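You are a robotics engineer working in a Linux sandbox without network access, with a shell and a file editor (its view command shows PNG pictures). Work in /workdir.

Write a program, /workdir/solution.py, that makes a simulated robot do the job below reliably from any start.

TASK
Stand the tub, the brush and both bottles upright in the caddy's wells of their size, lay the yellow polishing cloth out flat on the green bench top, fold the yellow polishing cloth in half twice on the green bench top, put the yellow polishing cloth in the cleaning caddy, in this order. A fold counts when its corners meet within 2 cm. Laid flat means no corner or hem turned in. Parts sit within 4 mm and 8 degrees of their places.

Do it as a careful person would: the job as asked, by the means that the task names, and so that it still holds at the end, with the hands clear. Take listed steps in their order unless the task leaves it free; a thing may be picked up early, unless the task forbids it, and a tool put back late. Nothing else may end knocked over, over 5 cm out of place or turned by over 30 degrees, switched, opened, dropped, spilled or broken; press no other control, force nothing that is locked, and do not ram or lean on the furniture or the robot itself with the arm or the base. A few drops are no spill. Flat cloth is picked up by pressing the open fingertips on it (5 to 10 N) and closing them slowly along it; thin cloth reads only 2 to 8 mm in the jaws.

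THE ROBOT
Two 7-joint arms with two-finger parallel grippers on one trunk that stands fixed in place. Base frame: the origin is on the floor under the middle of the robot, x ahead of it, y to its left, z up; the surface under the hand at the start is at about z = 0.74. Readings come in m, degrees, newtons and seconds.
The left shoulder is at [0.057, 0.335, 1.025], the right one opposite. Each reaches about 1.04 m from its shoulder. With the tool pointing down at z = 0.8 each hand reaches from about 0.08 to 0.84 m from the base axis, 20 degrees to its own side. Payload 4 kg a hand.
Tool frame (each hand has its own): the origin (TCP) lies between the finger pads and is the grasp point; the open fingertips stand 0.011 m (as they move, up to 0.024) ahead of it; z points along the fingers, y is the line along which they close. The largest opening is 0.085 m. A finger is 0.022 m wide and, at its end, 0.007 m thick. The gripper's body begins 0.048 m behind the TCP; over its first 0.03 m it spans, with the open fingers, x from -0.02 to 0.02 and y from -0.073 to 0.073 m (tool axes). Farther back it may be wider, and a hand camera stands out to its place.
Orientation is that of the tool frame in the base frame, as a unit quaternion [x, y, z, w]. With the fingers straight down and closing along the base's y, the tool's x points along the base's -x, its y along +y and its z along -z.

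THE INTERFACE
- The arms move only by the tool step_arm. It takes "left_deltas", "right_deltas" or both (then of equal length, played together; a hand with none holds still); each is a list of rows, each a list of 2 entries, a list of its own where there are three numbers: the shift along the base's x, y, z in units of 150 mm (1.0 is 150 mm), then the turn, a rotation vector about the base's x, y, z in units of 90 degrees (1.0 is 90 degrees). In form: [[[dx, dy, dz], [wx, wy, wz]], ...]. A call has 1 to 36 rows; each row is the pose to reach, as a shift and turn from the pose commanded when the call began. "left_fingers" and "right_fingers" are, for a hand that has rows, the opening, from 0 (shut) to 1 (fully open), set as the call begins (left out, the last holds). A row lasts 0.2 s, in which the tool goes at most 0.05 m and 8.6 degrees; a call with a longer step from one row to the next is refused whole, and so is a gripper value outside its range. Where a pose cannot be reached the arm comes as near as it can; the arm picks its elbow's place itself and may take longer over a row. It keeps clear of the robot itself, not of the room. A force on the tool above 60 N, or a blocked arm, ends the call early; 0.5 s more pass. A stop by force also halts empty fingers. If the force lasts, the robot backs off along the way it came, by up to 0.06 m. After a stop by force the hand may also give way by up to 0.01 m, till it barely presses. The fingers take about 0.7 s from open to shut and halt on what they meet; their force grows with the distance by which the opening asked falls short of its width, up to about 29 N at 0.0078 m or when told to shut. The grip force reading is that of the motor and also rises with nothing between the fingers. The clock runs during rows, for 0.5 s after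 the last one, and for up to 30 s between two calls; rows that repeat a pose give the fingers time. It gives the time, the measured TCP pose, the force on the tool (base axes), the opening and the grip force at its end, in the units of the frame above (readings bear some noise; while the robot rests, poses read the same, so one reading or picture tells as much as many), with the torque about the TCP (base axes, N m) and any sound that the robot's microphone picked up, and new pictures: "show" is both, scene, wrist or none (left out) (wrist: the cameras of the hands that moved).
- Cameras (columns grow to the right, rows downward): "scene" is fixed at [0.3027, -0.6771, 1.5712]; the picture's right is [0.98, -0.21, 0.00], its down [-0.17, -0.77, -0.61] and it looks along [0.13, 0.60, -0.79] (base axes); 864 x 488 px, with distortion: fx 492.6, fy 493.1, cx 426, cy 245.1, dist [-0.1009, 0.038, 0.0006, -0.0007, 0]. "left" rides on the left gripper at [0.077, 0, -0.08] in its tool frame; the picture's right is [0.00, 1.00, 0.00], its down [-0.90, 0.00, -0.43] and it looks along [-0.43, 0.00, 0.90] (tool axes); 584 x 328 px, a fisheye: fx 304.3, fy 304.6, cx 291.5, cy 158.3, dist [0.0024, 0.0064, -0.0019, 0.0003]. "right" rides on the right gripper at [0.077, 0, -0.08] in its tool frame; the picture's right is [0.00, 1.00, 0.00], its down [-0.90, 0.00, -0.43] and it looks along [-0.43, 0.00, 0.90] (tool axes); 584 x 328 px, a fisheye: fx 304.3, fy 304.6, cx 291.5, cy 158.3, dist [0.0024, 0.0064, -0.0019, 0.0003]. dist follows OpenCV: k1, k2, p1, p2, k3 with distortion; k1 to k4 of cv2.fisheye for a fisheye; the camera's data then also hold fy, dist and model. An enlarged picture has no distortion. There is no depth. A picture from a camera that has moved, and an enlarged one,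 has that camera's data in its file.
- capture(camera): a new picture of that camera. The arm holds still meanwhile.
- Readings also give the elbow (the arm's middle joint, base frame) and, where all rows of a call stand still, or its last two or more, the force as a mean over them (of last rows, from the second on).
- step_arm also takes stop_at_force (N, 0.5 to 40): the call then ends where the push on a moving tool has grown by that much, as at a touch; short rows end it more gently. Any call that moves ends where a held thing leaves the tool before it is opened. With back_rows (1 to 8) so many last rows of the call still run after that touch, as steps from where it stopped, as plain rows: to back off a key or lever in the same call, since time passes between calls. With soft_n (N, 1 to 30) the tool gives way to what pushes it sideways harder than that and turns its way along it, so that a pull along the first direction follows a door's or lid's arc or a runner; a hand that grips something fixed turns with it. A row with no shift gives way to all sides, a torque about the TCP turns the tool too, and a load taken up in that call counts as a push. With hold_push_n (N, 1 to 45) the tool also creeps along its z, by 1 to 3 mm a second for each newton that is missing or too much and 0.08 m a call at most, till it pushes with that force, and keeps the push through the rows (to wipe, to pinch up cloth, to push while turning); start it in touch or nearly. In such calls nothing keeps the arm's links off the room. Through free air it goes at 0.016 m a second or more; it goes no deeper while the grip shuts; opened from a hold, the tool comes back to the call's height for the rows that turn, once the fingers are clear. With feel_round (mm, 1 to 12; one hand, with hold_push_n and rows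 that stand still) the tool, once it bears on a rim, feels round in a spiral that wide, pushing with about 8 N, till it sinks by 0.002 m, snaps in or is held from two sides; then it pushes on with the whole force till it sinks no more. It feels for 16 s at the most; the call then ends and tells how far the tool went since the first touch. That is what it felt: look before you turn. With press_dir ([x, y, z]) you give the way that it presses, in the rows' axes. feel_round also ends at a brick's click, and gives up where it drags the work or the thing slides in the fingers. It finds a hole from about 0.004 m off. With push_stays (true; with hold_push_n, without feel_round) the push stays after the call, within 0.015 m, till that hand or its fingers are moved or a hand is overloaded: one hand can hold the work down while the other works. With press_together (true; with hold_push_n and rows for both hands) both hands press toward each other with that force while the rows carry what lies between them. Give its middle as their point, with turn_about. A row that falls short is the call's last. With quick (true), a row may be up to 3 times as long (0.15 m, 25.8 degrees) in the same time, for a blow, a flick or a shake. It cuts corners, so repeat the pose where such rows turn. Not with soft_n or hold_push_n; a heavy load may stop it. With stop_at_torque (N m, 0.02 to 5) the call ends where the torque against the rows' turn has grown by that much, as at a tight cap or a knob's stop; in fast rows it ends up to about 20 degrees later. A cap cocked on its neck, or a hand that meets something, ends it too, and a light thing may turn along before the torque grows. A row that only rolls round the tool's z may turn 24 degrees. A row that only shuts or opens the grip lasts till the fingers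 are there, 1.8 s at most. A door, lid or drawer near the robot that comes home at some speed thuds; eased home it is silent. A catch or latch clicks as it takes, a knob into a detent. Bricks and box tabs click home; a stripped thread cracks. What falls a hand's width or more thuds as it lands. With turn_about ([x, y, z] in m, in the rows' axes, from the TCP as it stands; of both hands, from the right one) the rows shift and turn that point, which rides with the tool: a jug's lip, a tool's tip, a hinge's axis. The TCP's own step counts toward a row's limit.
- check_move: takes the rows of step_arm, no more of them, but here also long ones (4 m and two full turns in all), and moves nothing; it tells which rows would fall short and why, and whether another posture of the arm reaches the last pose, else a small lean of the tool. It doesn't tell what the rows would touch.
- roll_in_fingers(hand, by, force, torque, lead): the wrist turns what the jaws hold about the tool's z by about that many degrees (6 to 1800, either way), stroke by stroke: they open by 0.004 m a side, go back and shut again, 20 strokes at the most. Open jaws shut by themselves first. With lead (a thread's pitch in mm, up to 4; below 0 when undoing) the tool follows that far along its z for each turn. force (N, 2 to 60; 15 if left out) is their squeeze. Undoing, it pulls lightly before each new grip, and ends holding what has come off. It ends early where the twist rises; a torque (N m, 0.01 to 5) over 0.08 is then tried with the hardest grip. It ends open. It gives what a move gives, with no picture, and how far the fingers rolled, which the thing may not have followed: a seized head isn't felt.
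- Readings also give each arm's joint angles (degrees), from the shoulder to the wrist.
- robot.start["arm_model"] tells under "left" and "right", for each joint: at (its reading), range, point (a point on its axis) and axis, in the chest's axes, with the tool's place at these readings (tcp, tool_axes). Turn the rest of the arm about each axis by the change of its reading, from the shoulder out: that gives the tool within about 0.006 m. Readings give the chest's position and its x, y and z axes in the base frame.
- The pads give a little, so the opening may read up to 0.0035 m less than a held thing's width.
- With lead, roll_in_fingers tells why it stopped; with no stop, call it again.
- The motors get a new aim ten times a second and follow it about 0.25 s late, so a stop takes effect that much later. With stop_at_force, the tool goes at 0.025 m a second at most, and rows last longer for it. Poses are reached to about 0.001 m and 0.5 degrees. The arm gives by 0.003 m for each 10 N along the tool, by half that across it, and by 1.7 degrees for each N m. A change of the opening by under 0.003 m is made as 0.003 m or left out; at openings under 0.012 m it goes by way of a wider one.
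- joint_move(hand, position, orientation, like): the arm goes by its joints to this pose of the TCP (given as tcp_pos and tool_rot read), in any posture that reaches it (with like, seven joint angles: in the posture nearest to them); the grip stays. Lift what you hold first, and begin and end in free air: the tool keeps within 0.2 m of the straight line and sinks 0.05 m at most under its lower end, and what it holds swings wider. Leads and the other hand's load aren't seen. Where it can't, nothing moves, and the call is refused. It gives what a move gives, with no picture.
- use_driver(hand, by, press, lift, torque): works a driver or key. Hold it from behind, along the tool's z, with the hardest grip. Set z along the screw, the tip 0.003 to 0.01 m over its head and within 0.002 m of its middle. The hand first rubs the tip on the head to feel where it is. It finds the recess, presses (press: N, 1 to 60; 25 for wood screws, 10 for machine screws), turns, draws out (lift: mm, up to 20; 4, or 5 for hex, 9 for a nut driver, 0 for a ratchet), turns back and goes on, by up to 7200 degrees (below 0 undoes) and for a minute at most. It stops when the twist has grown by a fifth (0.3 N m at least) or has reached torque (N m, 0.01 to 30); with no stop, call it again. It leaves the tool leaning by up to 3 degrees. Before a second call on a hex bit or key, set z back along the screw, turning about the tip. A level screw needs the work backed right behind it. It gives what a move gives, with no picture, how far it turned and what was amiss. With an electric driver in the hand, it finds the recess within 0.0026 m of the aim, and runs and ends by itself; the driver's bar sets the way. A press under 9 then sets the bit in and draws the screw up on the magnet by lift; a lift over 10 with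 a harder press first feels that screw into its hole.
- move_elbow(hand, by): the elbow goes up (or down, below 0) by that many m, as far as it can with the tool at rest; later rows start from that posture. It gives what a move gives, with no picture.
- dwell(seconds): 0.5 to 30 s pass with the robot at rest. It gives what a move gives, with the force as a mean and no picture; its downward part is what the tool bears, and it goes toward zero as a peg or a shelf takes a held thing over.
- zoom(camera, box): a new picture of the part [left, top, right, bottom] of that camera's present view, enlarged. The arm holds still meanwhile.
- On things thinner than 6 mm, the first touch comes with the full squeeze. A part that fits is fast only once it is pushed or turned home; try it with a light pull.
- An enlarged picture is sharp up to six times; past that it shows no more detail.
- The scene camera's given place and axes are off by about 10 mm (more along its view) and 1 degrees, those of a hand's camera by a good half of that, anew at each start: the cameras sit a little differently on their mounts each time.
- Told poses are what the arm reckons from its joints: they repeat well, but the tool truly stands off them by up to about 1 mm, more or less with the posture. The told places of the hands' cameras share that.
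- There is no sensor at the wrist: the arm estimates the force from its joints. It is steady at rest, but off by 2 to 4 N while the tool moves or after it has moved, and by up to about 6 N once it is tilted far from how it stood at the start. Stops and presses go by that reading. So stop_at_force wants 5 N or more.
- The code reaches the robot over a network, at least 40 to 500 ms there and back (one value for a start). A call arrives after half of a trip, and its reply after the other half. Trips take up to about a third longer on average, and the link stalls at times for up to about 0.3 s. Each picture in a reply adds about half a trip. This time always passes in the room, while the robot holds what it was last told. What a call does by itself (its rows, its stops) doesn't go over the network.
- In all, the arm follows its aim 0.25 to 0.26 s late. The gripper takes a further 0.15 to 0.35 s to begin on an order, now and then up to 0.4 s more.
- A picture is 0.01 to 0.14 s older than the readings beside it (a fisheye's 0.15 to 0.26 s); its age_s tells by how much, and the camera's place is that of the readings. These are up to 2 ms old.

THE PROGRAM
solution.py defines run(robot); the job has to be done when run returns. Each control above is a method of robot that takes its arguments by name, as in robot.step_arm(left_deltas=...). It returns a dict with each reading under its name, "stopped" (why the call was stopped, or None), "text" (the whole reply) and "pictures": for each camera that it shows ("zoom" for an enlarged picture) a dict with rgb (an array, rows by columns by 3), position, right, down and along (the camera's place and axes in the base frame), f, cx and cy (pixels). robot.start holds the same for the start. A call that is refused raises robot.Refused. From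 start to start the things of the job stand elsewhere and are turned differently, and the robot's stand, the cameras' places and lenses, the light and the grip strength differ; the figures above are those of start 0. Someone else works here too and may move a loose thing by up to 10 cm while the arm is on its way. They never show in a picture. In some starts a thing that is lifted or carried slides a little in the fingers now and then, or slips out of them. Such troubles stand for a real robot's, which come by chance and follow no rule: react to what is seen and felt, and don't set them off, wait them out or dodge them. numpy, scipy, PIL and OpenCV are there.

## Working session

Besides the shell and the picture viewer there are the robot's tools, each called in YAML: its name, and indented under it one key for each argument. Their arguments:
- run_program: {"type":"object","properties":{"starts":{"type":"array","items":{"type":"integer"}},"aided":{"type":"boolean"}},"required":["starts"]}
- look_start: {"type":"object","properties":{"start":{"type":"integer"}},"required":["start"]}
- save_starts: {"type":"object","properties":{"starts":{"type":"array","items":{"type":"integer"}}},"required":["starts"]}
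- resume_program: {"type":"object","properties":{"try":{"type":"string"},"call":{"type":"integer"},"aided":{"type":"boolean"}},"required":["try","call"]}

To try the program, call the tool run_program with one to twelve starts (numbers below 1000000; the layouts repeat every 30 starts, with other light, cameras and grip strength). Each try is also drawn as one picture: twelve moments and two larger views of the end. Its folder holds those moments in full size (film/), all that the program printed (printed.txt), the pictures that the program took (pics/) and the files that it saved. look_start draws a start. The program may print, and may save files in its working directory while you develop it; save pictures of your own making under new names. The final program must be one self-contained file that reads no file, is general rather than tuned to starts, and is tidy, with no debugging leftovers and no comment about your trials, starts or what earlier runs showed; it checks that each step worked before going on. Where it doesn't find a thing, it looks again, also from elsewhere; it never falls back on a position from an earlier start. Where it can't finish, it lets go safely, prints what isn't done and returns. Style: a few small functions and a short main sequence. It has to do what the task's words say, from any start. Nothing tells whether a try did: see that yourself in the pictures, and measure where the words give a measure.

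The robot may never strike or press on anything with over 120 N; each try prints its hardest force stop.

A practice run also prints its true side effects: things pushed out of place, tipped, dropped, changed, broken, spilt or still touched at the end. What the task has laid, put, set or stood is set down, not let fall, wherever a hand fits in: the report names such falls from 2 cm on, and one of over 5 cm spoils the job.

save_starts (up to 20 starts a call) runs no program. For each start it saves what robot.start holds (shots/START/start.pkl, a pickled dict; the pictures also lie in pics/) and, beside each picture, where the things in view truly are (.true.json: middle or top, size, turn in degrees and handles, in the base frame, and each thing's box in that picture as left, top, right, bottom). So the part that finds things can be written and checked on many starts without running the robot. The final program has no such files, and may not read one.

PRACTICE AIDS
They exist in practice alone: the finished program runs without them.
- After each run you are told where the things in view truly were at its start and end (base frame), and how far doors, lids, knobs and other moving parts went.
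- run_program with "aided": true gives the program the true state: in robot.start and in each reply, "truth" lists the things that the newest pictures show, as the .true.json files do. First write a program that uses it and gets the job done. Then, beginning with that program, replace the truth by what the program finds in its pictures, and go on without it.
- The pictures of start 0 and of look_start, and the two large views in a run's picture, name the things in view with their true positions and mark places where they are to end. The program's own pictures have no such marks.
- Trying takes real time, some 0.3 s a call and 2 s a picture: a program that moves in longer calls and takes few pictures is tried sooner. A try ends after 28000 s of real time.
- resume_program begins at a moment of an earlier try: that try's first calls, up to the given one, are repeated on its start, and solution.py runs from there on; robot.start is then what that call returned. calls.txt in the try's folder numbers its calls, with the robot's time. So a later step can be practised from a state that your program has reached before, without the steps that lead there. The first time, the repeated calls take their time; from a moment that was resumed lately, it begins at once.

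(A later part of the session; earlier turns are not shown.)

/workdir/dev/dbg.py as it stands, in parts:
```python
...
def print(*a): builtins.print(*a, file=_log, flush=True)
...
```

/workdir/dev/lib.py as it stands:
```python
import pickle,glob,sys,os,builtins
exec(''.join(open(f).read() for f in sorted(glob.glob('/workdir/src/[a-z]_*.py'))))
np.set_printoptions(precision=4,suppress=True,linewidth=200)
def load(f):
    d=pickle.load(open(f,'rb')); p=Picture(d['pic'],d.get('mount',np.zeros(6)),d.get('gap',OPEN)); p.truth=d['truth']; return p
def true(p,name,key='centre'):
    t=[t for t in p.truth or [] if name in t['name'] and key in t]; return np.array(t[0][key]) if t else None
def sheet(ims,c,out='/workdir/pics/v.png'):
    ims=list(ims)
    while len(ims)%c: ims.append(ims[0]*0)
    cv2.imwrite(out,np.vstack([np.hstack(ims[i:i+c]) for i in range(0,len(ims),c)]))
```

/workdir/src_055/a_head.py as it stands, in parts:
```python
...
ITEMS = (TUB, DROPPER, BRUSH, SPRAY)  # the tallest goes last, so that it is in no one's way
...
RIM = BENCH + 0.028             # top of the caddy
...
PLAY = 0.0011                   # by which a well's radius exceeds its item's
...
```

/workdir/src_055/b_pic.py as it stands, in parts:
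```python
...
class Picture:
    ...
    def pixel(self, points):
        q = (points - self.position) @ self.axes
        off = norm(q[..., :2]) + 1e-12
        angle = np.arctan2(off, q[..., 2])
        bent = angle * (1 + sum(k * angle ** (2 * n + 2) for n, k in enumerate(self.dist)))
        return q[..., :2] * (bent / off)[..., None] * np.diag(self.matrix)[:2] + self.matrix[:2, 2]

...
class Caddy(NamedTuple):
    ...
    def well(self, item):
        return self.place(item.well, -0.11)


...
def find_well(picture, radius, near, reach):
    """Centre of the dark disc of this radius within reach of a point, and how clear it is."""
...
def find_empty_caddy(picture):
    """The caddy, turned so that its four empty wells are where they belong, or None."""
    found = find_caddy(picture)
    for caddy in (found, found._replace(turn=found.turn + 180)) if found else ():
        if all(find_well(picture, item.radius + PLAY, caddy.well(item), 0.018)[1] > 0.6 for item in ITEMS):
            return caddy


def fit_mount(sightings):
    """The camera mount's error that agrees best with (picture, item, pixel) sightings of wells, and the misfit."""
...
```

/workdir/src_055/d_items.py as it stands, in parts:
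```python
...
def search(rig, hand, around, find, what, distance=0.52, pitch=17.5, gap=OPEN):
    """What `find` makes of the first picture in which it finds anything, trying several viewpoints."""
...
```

```bash
cd /workdir && cat > dev/t_cal.py <<'E'
exec(open('/workdir/dev/lib.py').read())
d='/workdir/runs/056_start177'; p=load(d+'/001_search.pkl'); cad=find_empty_caddy(p); print(cad); ims=[]; S=[]
for k in range(2,6):
    p=load(f'{d}/{k:03d}_calibrate.pkl'); f={it:find_well(p,it.radius+PLAY,cad.well(it),.02) for it in ITEMS}
    print(k,[ (round(s,2), np.int32(1000*(xy-cad.well(it))).tolist()) for it,(xy,s) in f.items()]); im=p.raw['rgb'][:,:,::-1].copy()
    for it,(xy,s) in f.items(): cv2.circle(im,tuple(np.int32(p.pixel(np.r_[xy,RIM]))),2,(0,0,255),-1); S.append((s,p.raw,it,p.pixel(np.r_[xy,RIM])))
    ims.append(im)
sheet(ims,2)
for th in (.75,.6,.5,.4):
    L=[s[1:] for s in S if s[0]>th]; m,e=fit_mount(L); print(th,len(L),m*[1000,1000,1000,57.3,57.3,57.3],e)
E
python3 dev/t_cal.py; grep -h "RESULT mount" runs/05[26]_*/log.txt | awk '{print $4, $NF}' | sort | uniq -c | awk '{print $2}' | sort | uniq -c; grep -h "RESULT mount" runs/05[26]_*/log.txt | awk '{print $NF}' | sort -n | tail -4
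cat > dev/t_sw.py <<'E'
import re,glob,sys,numpy as np
for r in sys.argv[1:]:
  for d in sorted(glob.glob(f'/workdir/runs/{r}_start*'),key=lambda d:int(d.split('start')[1])):
    T=open(d+'/log.txt').read(); i=T.find("['pinch', 'stow']")
    if i<0: continue
    L=re.findall(r"\['(?:pinch|carry)', 'stow'\] s \| l \[(.*?)\] F(\[.*?\]) g(\S+) q\S+ \| r \[(.*?)\] F(\[.*?\]) g(\S+) q",T[i-30:T.find('RESULT after',i)])
    E=lambda a:max(eval('['+a[1]+','+a[2]+']')) if a else -1
    b=list(re.finditer(r"RESULT after 4 .*? edges \[(.*?)\] diag \[(.*?)\]",T[:i])); a=re.search(r"RESULT after 5 .*? edges \[(.*?)\] diag \[(.*?)\]",T[i:])
    v=re.search(r"RESULT variant (.*)",T)
    print(f"{d.split('/')[-1].replace('start',''):8s}",'L',' '.join(f'{l[2]:8s}' for l in L[2:]),'| R',' '.join(f'{l[5]:8s}' for l in L[2:]),'|',E(b[-1] if b else None),'>',E(a),v[1][:60] if v and r in('054','053') else '')
E
python3 dev/t_sw.py 056 055 054 053 052 051 050
```

```text
Caddy(centre=array([0.456, 0.116]), turn=np.float64(0.0))
2 [(np.float32(1.0), [-11, -9]), (np.float32(1.0), [-1, -10]), (np.float32(1.0), [-4, -10]), (np.float32(1.0), [-7, -10])]
3 [(np.float32(0.48), [-10, -13]), (np.float32(1.0), [5, -13]), (np.float32(1.0), [0, -13]), (np.float32(0.78), [-4, -13])]
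4 [(np.float32(0.69), [-14, -10]), (np.float32(1.0), [0, -10]), (np.float32(1.0), [-3, -10]), (np.float32(0.91), [-8, -10])]
5 [(np.float32(0.49), [-11, -6]), (np.float32(1.0), [3, -6]), (np.float32(1.0), [0, -6]), (np.float32(0.77), [-5, -6])]
0.75 13 [ -1.9614  -2.5156 -16.9694  -0.2056   0.3027   0.209 ] 0.4681640636716793
0.6 14 [ -1.9804  -2.8969 -21.1522  -0.3846   0.3      0.2469] 0.4694490116040697
0.5 14 [ -1.9804  -2.8969 -21.1522  -0.3846   0.3      0.2469] 0.4694490116040697
0.4 16 [ -2.129   -3.0067 -22.5488  -0.4421   0.3371   0.1957] 0.474378625310635
      1 13
     46 16
0.5441749883169678
0.7788455775037165
0.8099013369977541
0.9086345625609624
056_167  L 10.8/18  8.9/12   7.6/4    7.6/4    | R 13.5/21  11.6/21  11.6/20  11.6/20  | 13 > 14 
056_168  L 7.9/16   7.6/5    7.2/4    7.6/5    | R 9.7/14   8.6/12   8.3/11   8.3/10   | 12 > 13 
056_173  L 10.1/18  7.9/9    7.2/6    6.8/6    | R 11.2/21  11.2/20  11.2/21  11.2/21  | 15 > 19 
056_174  L 8.9/6    8.1/5    7.8/4    7.8/4    | R 15.2/12  11.8/14  11.8/14  8.5/2    | 15 > 69 
056_175  L 9.9/18   8.0/11   6.4/4    | R 11.3/17  8.7/14   6.0/0    | 16 > 88 
056_176  L 8.0/10   6.9/7    7.1/8    7.1/8    | R 15.3/19  14.8/19  11.2/14  11.2/14  | 14 > 18 
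056_178  L 11.5/10  7.7/16   6.7/12   6.7/12   | R 10.9/24  10.4/23  10.4/23  10.4/22  | 18 > 11 
056_179  L 8.0/19   6.4/12   6.0/10   6.0/10   | R 14.0/25  9.7/18   9.7/18   9.7/18   | 16 > 12 
056_183  L 7.2/10   6.7/8    6.7/8    6.7/9    | R 9.1/17   7.2/11   7.2/10   7.2/10   | 14 > 31 
056_186  L 9.9/17   7.7/7    7.2/5    7.2/5    | R 14.1/23  11.2/26  11.2/26  11.2/26  | 12 > 10 
056_190  L 10.8/22  8.8/16   6.4/22   6.4/22   | R 9.2/16   8.8/14   8.4/13   8.4/13   | 12 > 17 
055_3    L 11.5/15  10.8/12  10.8/12  10.8/12  | R 11.2/13  11.2/12  10.8/11  10.8/10  | 11 > 17 
055_4    L 11.9/26  11.5/25  9.5/18   9.5/18   | R 12.3/20  6.6/20   6.3/11   6.3/12   | 15 > 15 
055_5    L 9.7/19   10.3/0   6.8/6    6.8/6    | R 14.3/29  11.2/23  11.7/26  11.7/25  | 14 > 16 
055_6    L 12.2/13  11.2/11  10.9/10  10.9/10  | R 9.6/9    8.0/5    8.0/4    8.0/4    | 14 > 13 
055_8    L 11.6/24  10.8/20  10.4/20  10.4/19  | R 10.8/22  10.0/19  8.8/14   8.8/14   | 19 > 16 
055_10   L 7.6/19   6.4/16   6.0/15   6.0/15   | R 9.6/12   8.8/10   8.4/9    8.4/9    | 15 > 18 
055_11   L 10.8/14  9.6/12   7.6/8    7.6/7    | R 9.2/13   8.9/11   7.9/10   7.9/9    | 30 > 18 
055_14   L 12.1/11  8.8/6    7.7/3    7.7/4    | R 13.3/16  12.1/12  11.2/11  11.2/10  | 15 > 15 
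055_18   L 10.9/23  9.6/17   8.1/10   8.1/11   | R 7.1/6    7.1/6    7.1/5    7.1/5    | 15 > 16 
055_23   L 10.5/27  10.1/25  10.1/25  10.1/25  | R 7.3/18   6.6/17   6.6/16   6.6/16   | 21 > 26 
054_3    L 11.2/17  7.9/9    7.2/7    7.2/7    | R 6.5/20   6.5/20   6.5/21   6.5/20   | 26 > 18 {'shut': 0.0055, 'rej': -1}
054_4    L 8.8/17   7.3/11   6.6/11   6.6/11   | R 11.5/22  7.3/8    7.3/8    7.3/8    | 22 > 33 {'shut': 0.007, 'rej': -1}
054_7    L 10.8/20  9.6/17   9.6/16   9.6/16   | R 7.9/9    7.7/9    7.7/8    7.7/8    | 12 > 10 {'shut': 0.0055, 'rej': -1}
054_10   L 11.2/14  7.6/11   6.4/8    6.4/7    | R 12.8/14  10.4/23  10.0/14  9.6/13   | 15 > 9 {'shut': 0.0055, 'rej': -1}
054_14   L 11.6/12  10.0/10  7.1/4    7.7/5    | R 13.9/15  12.1/11  10.4/11  10.4/11  | 15 > 27 {'shut': 0.0055, 'rej': -1}
054_15   L 12.6/15  9.2/18   9.6/14   9.6/14   | R 8.5/12   7.8/9    7.0/9    7.0/10   | 15 > 11 {'shut': 0.0055, 'rej': -1}
054_17   L 8.4/8    7.6/6    7.3/3    7.3/3    | R 8.7/9    8.1/6    7.6/5    7.6/4    | 16 > 14 {'shut': 0.007, 'rej': -1}
054_18   L 7.7/14   7.7/9    8.1/5    8.7/7    | R 11.2/25  11.2/25  11.2/25  11.2/25  | 33 > 30 {'shut': 0.007, 'rej': -1}
054_23   L 7.3/18   7.3/18   6.6/17   6.6/17   | R 11.2/27  8.0/6    7.7/4    7.7/4    | 14 > 10 {'shut': 0.007, 'rej': 5}
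053_3    L 4.0/26   4.0/27   4.0/27   4.0/27   | R 13.2/27  12.0/24  8.4/15   7.9/14   | 20 > 31 {'fg': 0.035, 'fd': 0.015, 'sg': 0.062, 'sd': 0.0245, 'shut'
053_4    L 8.8/33   6.6/28   6.3/27   6.6/27   | R 8.8/32   8.0/29   8.0/29   8.0/29   | 13 > 22 {'fg': 0.035, 'fd': 0.015, 'sg': 0.062, 'sd': 0.0245, 'shut'
053_5    L 4.4/13   3.5/9    3.5/9    3.5/8    | R 4.4/6    4.4/7    4.4/6    4.8/7    | 113 > 64 {'fg': 0.031, 'fd': 0.013, 'sg': 0.062, 'sd': 0.0245, 'shut'
053_6    L 10.2/8   9.6/7    8.0/4    8.0/3    | R 9.9/7    8.3/4    8.0/3    8.0/3    | 12 > 14 {'fg': 0.035, 'fd': 0.015, 'sg': 0.062, 'sd': 0.0245, 'shut'
053_10   L 10.4/15  8.4/10   6.8/7    6.8/7    | R 14.0/14  12.4/22  10.8/14  10.8/14  | 32 > 36 {'fg': 0.031, 'fd': 0.013, 'sg': 0.062, 'sd': 0.0245, 'shut'
053_11   L 12.0/21  10.3/18  9.2/15   9.2/16   | R 8.9/20   8.9/19   9.2/20   8.9/19   | 174 > 168 {'fg': 0.031, 'fd': 0.013, 'sg': 0.062, 'sd': 0.0245, 'shut'
053_14   L 8.0/13   7.7/12   7.7/12   7.7/13   | R 14.5/20  9.5/20   9.2/18   9.2/19   | 34 > 16 {'fg': 0.031, 'fd': 0.013, 'sg': 0.062, 'sd': 0.0245, 'shut'
053_15   L 11.5/14  10.0/10  8.1/4    8.5/5    | R 18.9/16  11.5/14  11.1/12  10.7/12  | 117 > 11 {'fg': 0.031, 'fd': 0.013, 'sg': 0.062, 'sd': 0.0245, 'shut'
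053_24   L 10.0/10  8.4/8    8.4/8    8.4/7    | R 17.2/13  6.8/6    6.8/6    6.8/6    | 16 > 9 {'fg': 0.035, 'fd': 0.015, 'sg': 0.062, 'sd': 0.0245, 'shut'
052_150  L 11.2/23  6.7/23   6.7/23   6.7/22   | R 14.0/23  11.2/25  11.2/24  11.2/24  | -1 > -1 
052_151  L 8.4/36   6.8/30   6.0/28   6.4/28   | R 10.4/38  10.0/38  10.0/36  10.0/36  | -1 > -1 
052_152  L 6.5/29   6.0/28   5.6/26   6.0/28   | R 11.6/34  8.3/37   8.0/36   8.0/36   | -1 > -1 
052_153  L 8.5/13   6.8/9    6.1/9    6.5/8    | R 11.2/24  11.2/23  11.2/23  11.2/22  | -1 > -1 
052_154  L 12.0/19  10.8/16  7.6/10   7.6/10   | R 14.8/20  14.8/20  14.8/20  14.8/20  | -1 > -1 
052_155  L 8.7/41   6.9/32   6.0/31   6.0/30   | R 6.0/27   6.0/26   6.0/26   6.0/26   | -1 > -1 
052_156  L 6.0/27   6.0/27   6.0/27   6.0/26   | R 9.2/37   7.6/30   7.2/30   7.2/30   | -1 > -1 
052_157  L 10.8/20  8.0/15   6.0/11   6.0/11   | R 9.2/20   7.6/18   7.2/16   7.2/17   | -1 > -1 
052_158  L 10.0/26  9.2/23   8.8/22   8.8/22   | R 7.7/19   6.8/17   6.8/18   6.8/17   | -1 > -1 
052_159  L 6.7/18   4.8/40   4.8/40   4.8/40   | R 7.6/38   6.7/34   6.7/34   6.7/35   | -1 > -1 
052_160  L 6.5/14   5.3/28   5.3/28   5.3/28   | R 11.5/27  10.7/28  11.2/28  10.7/28  | -1 > -1 
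052_161  L 8.8/23   6.1/16   6.1/16   6.1/16   | R 11.2/27  10.9/26  11.2/26  11.5/26  | -1 > -1 
051_3    L 7.9/24   7.2/22   7.2/22   7.2/22   | R 11.5/26  10.8/25  10.3/24  10.3/24  | 16 > 14 
051_4    L 5.9/22   5.9/22   5.9/22   5.9/21   | R 13.3/33  11.9/31  11.2/29  11.2/29  | 13 > 11 
051_5    L 6.8/31   5.3/43   4.8/42   4.8/43   | R 10.8/35  6.8/37   6.4/35   6.4/35   | 14 > 9 
051_6    L 10.2/19  9.3/17   7.0/13   7.0/12   | R 8.0/13   7.0/11   6.7/11   6.7/11   | 12 > 14 
051_10   L 12.0/21  8.0/22   6.8/19   6.8/20   | R 11.6/23  11.6/21  11.6/22  11.6/22  | 19 > 49 
051_11   L 8.9/23   7.9/22   7.9/23   7.9/22   | R 23.6/15  8.4/19   7.2/19   7.2/19   | 14 > 17 
051_14   L 10.9/19  7.7/19   7.7/19   7.7/18   | R 8.3/18   6.0/14   6.0/14   6.0/14   | 17 > 22 
051_15   L 11.1/20  9.6/16   6.7/10   7.0/10   | R 12.6/22  11.5/22  11.5/22  11.5/21  | 16 > 13 
051_17   L 7.6/28   6.4/23   6.4/22   6.4/23   | R 6.7/21   6.7/20   6.4/19   6.4/19   | 15 > 23 
051_23   L 6.6/35   6.6/35   6.6/34   6.6/34   | R 7.3/24   6.6/22   6.3/22   6.3/21   | 12 > 11 
051_24   L 11.2/23  8.0/23   6.4/18   6.4/18   | R 12.8/19  11.6/20  11.2/20  11.2/20  | 16 > 14 
050_3    L 10.3/27  8.9/23   6.5/17   6.5/16   | R 7.9/26   7.6/25   7.6/25   7.6/25   | 13 > 17 
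050_4    L 6.3/16   5.9/16   5.9/16   5.3/33   | R 11.5/29  9.1/23   9.1/22   9.1/22   | 13 > 15 
050_5    L 6.8/35   5.9/32   5.9/32   5.5/31   | R 7.7/34   6.8/31   6.8/30   6.4/29   | 14 > 13 
050_6    L 13.1/16  10.9/20  10.2/20  10.2/20  | R 14.4/19  14.1/18  13.1/17  13.1/17  | 11 > 12 
050_8    L 6.4/18   6.0/17   5.2/39   5.2/39   | R 6.8/23   6.8/23   6.4/21   6.4/21   | 12 > -1 
050_10   L 12.4/21  8.0/22   6.4/18   6.4/18   | R 8.4/20   8.4/19   8.0/19   8.0/19   | 14 > 21 
050_11   L 7.9/21   6.7/18   6.0/16   6.0/16   | R 18.7/17  12.7/21  12.7/20  12.7/20  | 144 > 109 
050_14   L 12.4/16  10.0/12  8.0/8    8.3/9    | R 12.1/16  11.6/15  11.2/14  11.2/15  | 13 > 33 
050_17   L 5.9/28   5.6/27   5.6/26   5.6/26   | R 10.4/38  8.1/29   6.7/25   6.7/25   | 18 > 21 
050_23   L 7.3/40   7.3/39   7.3/38   7.3/38   | R 8.0/40   6.6/34   6.3/34   6.3/34   | 15 > 27 
```

View /workdir/pics/v.png

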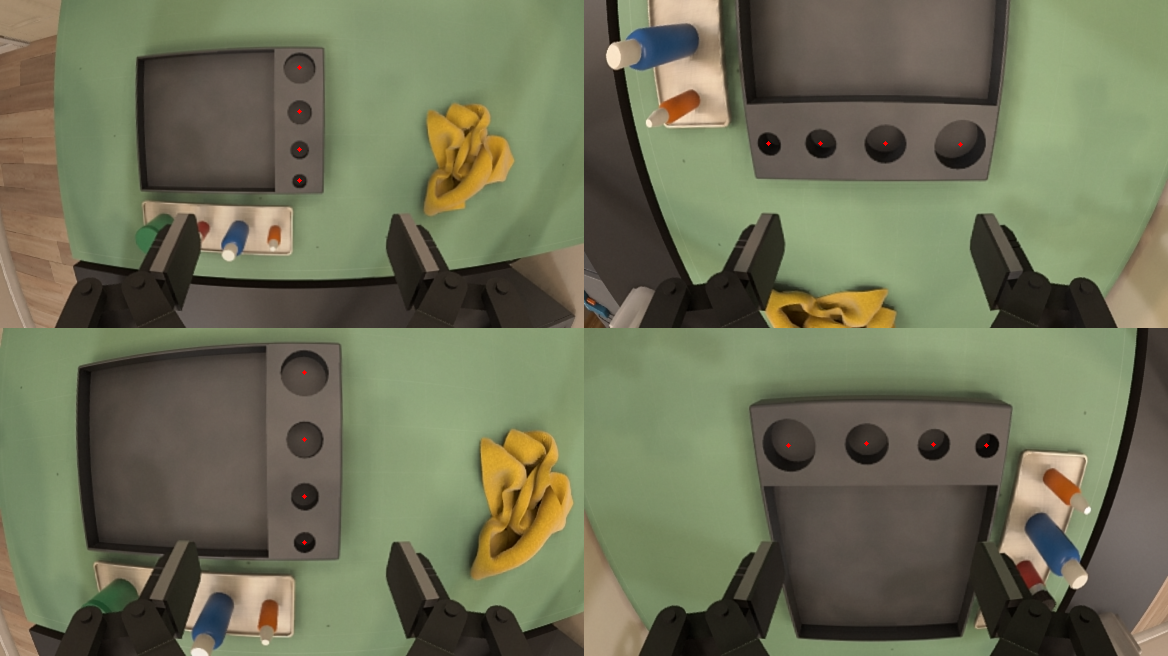

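```bash
cd /workdir; python3 dev/t_st.py 055; python3 dev/t_st.py 056 174,183,173,176; grep -h "RESULT mount" runs/05[26]_*/log.txt | grep -v False | sed 's/[][]/ /g' | awk '{n++; for(i=5;i<=10;i++){s[i]+=$i*$i}} END{for(i=5;i<=10;i++) printf "%.2f ", sqrt(s[i]/n); print ""}'
```

```text
== 3 {'sk': -0.004, 'rej': -1}
   search       x [ 2 -1 -3  2] y [-3  2  2 -2] dz [ 4  2 13 11] z [ 4  2 13 11] max 11 
   stow         x [15 14 35 30] y [ -8  -3 -10   1] dz [-117 -116  -87 -109] z [61 62 91 69] max 36 ('g10.8/12', 'g10.8/11')
   stow         x [94 96 90 91] y [-17 -12 -18 -11] dz [18 16  7 23] z [35 33 24 40] max 17 ('g10.8/12', 'g10.8/10')
== 4 {'sk': -0.004, 'rej': -1}
   search       x [-4 -5  4  3] y [ 0  4 -1 -2] dz [ 3  1 13 11] z [ 3  1 13 11] max 15 
   stow         x [ 0 -4 23 15] y [ -3  -4 -13  -8] dz [-105 -105  -94  -99] z [75 75 86 81] max 30 ('g9.5/18', 'g6.3/11')
   stow         x [90 90 86 86] y [-13 -11 -16 -16] dz [ 8  5 18 15] z [23 20 33 30] max 14 ('g9.5/18', 'g6.3/12')
   search       x [140 140 136 136] y [-13 -11 -16 -16] dz [-170 -172 -158 -162] z [20 18 32 28] max 15 ('g40.3/0', 'g40.3/0')
== 5 {'sk': 0.002, 'rej': -1}
   search       x [ 1 -4 -1  6] y [-2  5  1 -4] dz [ 4  2 12  9] z [ 4  2 12  9] max 14 
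   stow         x [31 27 48 45] y [-14  -8 -12  -7] dz [-103 -100  -82 -101] z [74 77 95 76] max 27 ('g6.8/6', 'g11.7/26')
   stow         x [90 93 86 93] y [-23 -19 -22 -18] dz [13  7  9 23] z [30 24 26 40] max 16 ('g6.8/6', 'g11.7/25')
== 6 {'sk': -0.004, 'rej': -1}
   search       x [ 4  0 -3 -1] y [-4  5  3 -3] dz [ 4  1 14 13] z [ 4  1 14 13] max 14 
   stow         x [38 40 53 58] y [-11  -1 -14  -6] dz [-107 -103  -81  -98] z [71 75 97 80] max 30 ('g10.9/10', 'g8.0/4')
   stow         x [96 96 88 89] y [-23 -10 -18 -16] dz [14 13  9 19] z [32 31 27 37] max 13 ('g10.9/10', 'g8.0/4')
   search       x [146 146 140 139] y [-21  -8 -17 -15] dz [-156 -158 -162 -152] z [33 31 27 37] max 13 ('g40.0/0', 'g40.0/0')
== 8 {'sk': 0.002, 'rej': -1}
   search       x [  3   3 -10   2] y [-3  3  4 -3] dz [ 5  3 18 10] z [ 5  3 18 10] max 19 
   stow         x [38 30 58 50] y [-11  -7 -14  -8] dz [-101 -105  -68  -95] z [ 76  72 109  82] max 46 ('g10.4/20', 'g8.8/14')
   stow         x [96 98 83 94] y [-23 -18 -20 -14] dz [15 13  9 20] z [33 31 27 38] max 16 ('g10.4/19', 'g8.8/14')
   search       x [146 148 136 143] y [-21 -16 -19 -12] dz [-156 -157 -163 -150] z [33 32 26 39] max 16 ('g40.4/0', 'g39.6/0')
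== 10 {'sk': 0.002, 'rej': -1}
   search       x [ 2  0 -4  3] y [-2  6  0 -4] dz [ 2  1 15  5] z [ 2  1 15  5] max 15 
   stow         x [15 13 33 24] y [ -4  -8 -15  -7] dz [-112 -111  -87 -108] z [66 67 91 70] max 32 ('g6.0/15', 'g8.4/9')
   stow         x [95 96 89 95] y [-15 -15 -21 -10] dz [19 16 13 25] z [37 34 31 43] max 17 ('g6.0/15', 'g8.4/9')
== 11 {'sk': -0.004, 'rej': 4}
   search       x [-2 -7  5  6] y [-3 19 -7 -8] dz [20  1  1  6] z [20  1  1  6] max 30 
   stow         x [48  0 17 26] y [-9 14 -8 -4] dz [ -80  -99 -108 -106] z [96 77 68 70] max 56 ('g7.6/8', 'g7.9/10')
   stow         x [ 88 105 106 102] y [-21 -14 -19 -14] dz [ 9 12 13 20] z [28 31 32 39] max 19 ('g7.6/7', 'g7.9/9')
   search       x [139 155 155 150] y [-19 -11 -16 -11] dz [-161 -157 -157 -149] z [28 32 32 40] max 18 ('g39.6/0', 'g40.0/0')
== 14 {'sk': 0.002, 'rej': -1}
   search       x [-1 -3  1  3] y [-6  0  6  1] dz [ 4  2 14 15] z [ 4  2 14 15] max 15 
   stow         x [-3  0 17 15] y [-17  -9  -9  -9] dz [-109 -111  -93 -107] z [69 67 85 71] max 26 ('g7.7/3', 'g11.2/11')
   stow         x [90 91 79 85] y [-27 -22 -16 -16] dz [14 10 17 21] z [29 25 32 36] max 16 ('g7.7/4', 'g11.2/10')
== 18 {'sk': -0.004, 'rej': -1}
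   search       x [ 4  1 -4 -1] y [-3  5 -2  0] dz [ 3  1 14 13] z [ 3  1 14 13] max 15 
   stow         x [11 11 27 29] y [ -8  -3 -15  -6] dz [-109 -109  -85 -103] z [69 69 93 75] max 31 ('g8.1/10', 'g7.1/5')
   stow         x [93 94 89 85] y [-12  -6 -17  -7] dz [18 13 11 22] z [34 29 27 38] max 15 ('g8.1/11', 'g7.1/5')
== 23 {'sk': 0.002, 'rej': 4}
   search       x [  3   0   5 -10] y [ 1 -7 -4  9] dz [ 3  4  9 15] z [ 3  4  9 15] max 21 
   stow         x [25 41 44 52] y [-16 -20  -7  -4] dz [-101  -88  -87  -61] z [ 74  87  88 114] max 49 ('g10.1/25', 'g6.6/16')
   stow         x [103  99 102  86] y [-28 -41 -23 -19] dz [-4 -8  0 -2] z [17 13 21 19] max 26 ('g10.1/25', 'g6.6/16')
== 24 {'sk': 0.002, 'rej': -1}
   search       x [ -6   8 -13  11] y [ -2   9   4 -12] dz [ 1  1 23 13] z [ 1  1 23 13] max 30 
   search       x [-112   17  118  -22] y [ 12  19 -56  25] dz [ 1 10  5 20] z [ 1 10  5 20] max 239 
   search       x [-140 -197  -27 -128] y [257  88 -31 240] dz [-190 -188 -190 -178] z [ 1  2  1 13] max 309 ('g40.0/0', 'g39.6/0')
   search       x [ -38  -29 -287 -239] y [159  40   2 152] dz [-188 -188 -186 -174] z [ 1  1  3 15] max 294 ('g40.0/0', 'g40.0/0')
== 173
   search       x [ 2 -1 -2  0] y [ 0  6 -1 -4] dz [ 2  1 15 13] z [ 2  1 15 13] max 15 
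   stow         x [102 103  86  98] y [-17 -12 -18 -13] dz [ 8  6 11 17] z [28 26 31 37] max 18 ('g6.8/6', 'g11.2/21')
== 174
   search       x [-5 -6  4  7] y [ 0  4 -1 -2] dz [ 3  1 10  8] z [ 3  1 10  8] max 15 
   stow         x [130 118  90 136] y [ 34  16 -18  36] dz [19 24 22 31] z [33 38 36 45] max 71 ('g7.8/4', 'g8.5/2')
   search       x [177 164 143 181] y [ 31  13 -20  33] dz [-147 -145 -158 -134] z [43 45 32 56] max 69 ('g40.7/0', 'g40.3/0')
   search       x [198 192 189 187] y [573 557 522 574] dz [-230 -243 -272 -217] z [50 37  8 63] max 75 ('g40.0/0', 'g39.6/0')
   search       x [201 193 181 196] y [566 552 517 568] dz [-239 -251 -275 -224] z [41 29  5 56] max 73 ('g40.0/0', 'g40.0/0')
   search       x [ 15  83 204  41] y [313 156 187 178] dz [-276 -276 -278 -279] z [4 4 2 1] max 227 ('g40.0/0', 'g40.0/0')
   search       x [ -16  -94 -186  -11] y [260 138   2  -2] dz [-188 -177 -184 -187] z [ 1 12  5  2] max 308 ('g40.3/0', 'g40.3/0')
   search       x [-236  -40  -24 -217] y [198 236   7  22] dz [-180 -146 -189 -167] z [10 44  1 23] max 284 ('g40.3/0', 'g40.3/0')
   search       x [ -18 -248 -280  -66] y [232 285 -20 -18] dz [-153 -190 -190 -162] z [38  1  1 29] max 365 ('g39.6/0', 'g40.0/0')
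   search       x [270 -27 -34 250] y [293 289 -21  -1] dz [-189 -189 -189 -189] z [1 1 1 1] max 437 ('g40.3/0', 'g40.3/0')
   search       x [  29 -270 -255   31] y [297 281 -34   4] dz [-187 -189 -189 -189] z [3 1 1 1] max 436 ('g40.3/0', 'g40.3/0')
   search       x [272 -31 -36 254] y [300 295 -17   4] dz [-188 -188 -188 -188] z [1 1 1 1] max 441 ('g40.3/0', 'g40.3/0')
   search       x [-236  -24  -47 -261] y [322 284 -11  26] dz [-176 -187 -186 -172] z [14  3  4 18] max 383 ('g40.3/0', 'g40.3/0')
   search       x [-15 246 234 -32] y [302 276 -24   7] dz [-183 -167 -187 -177] z [ 6 22  2 12] max 410 ('g40.3/0', 'g40.3/0')
   search       x [-269   32   27 -266] y [310 282 -18  11] dz [-182 -160 -188 -176] z [ 7 29  1 13] max 441 ('g40.0/0', 'g39.6/0')
   search       x [-47 246 256 -28] y [290 284 -20   8] dz [-173 -162 -188 -179] z [16 27  1 10] max 433 ('g40.3/0', 'g40.0/0')
   search       x [  -9 -266 -195   34] y [ 213  188 -116  -11] dz [-170 -189 -189 -180] z [20  1  1 10] max 378 ('g40.0/0', 'g40.0/0')
   search       x [272 -34 -26 253] y [294 293 -17   4] dz [-189 -189 -185 -189] z [1 1 5 1] max 430 ('g40.3/0', 'g40.3/0')
   search       x [  38 -270 -254   35] y [294 281 -35   9] dz [-186 -187 -187 -187] z [2 1 1 1] max 439 ('g40.3/0', 'g40.3/0')
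   search       x [272 -35 -32 252] y [297 297 -17   5] dz [-188 -188 -187 -188] z [1 1 2 1] max 437 ('g40.0/0', 'g40.3/0')
   search       x [278 -35 -28 247] y [284 288 -21  -6] dz [-190 -190 -190 -190] z [1 1 1 1] max 432 ('g40.0/0', 'g40.3/0')
== 176
   search       x [ 1 -1  1  0] y [-2  5 -1 -3] dz [ 3  1 14 12] z [ 3  1 14 12] max 14 
   stow         x [89 90 84 90] y [-26 -20 -26 -14] dz [15 13 17 29] z [30 28 32 44] max 17 ('g7.1/8', 'g11.2/14')
   search       x [138 140 135 141] y [-25 -20 -26 -13] dz [-161 -163 -160 -148] z [29 27 30 42] max 18 ('g40.0/0', 'g40.0/0')
== 183
   search       x [ 5  3 -6 -2] y [-1  5 -1 -3] dz [ 3  1 11  7] z [ 3  1 11  7] max 14 
   stow         x [96 97 82 89] y [ -8  -2 -22 -14] dz [32 30 12 23] z [49 47 29 40] max 31 ('g6.7/9', 'g7.2/10')
3.20 3.43 6.20 0.32 0.32 0.20 
```

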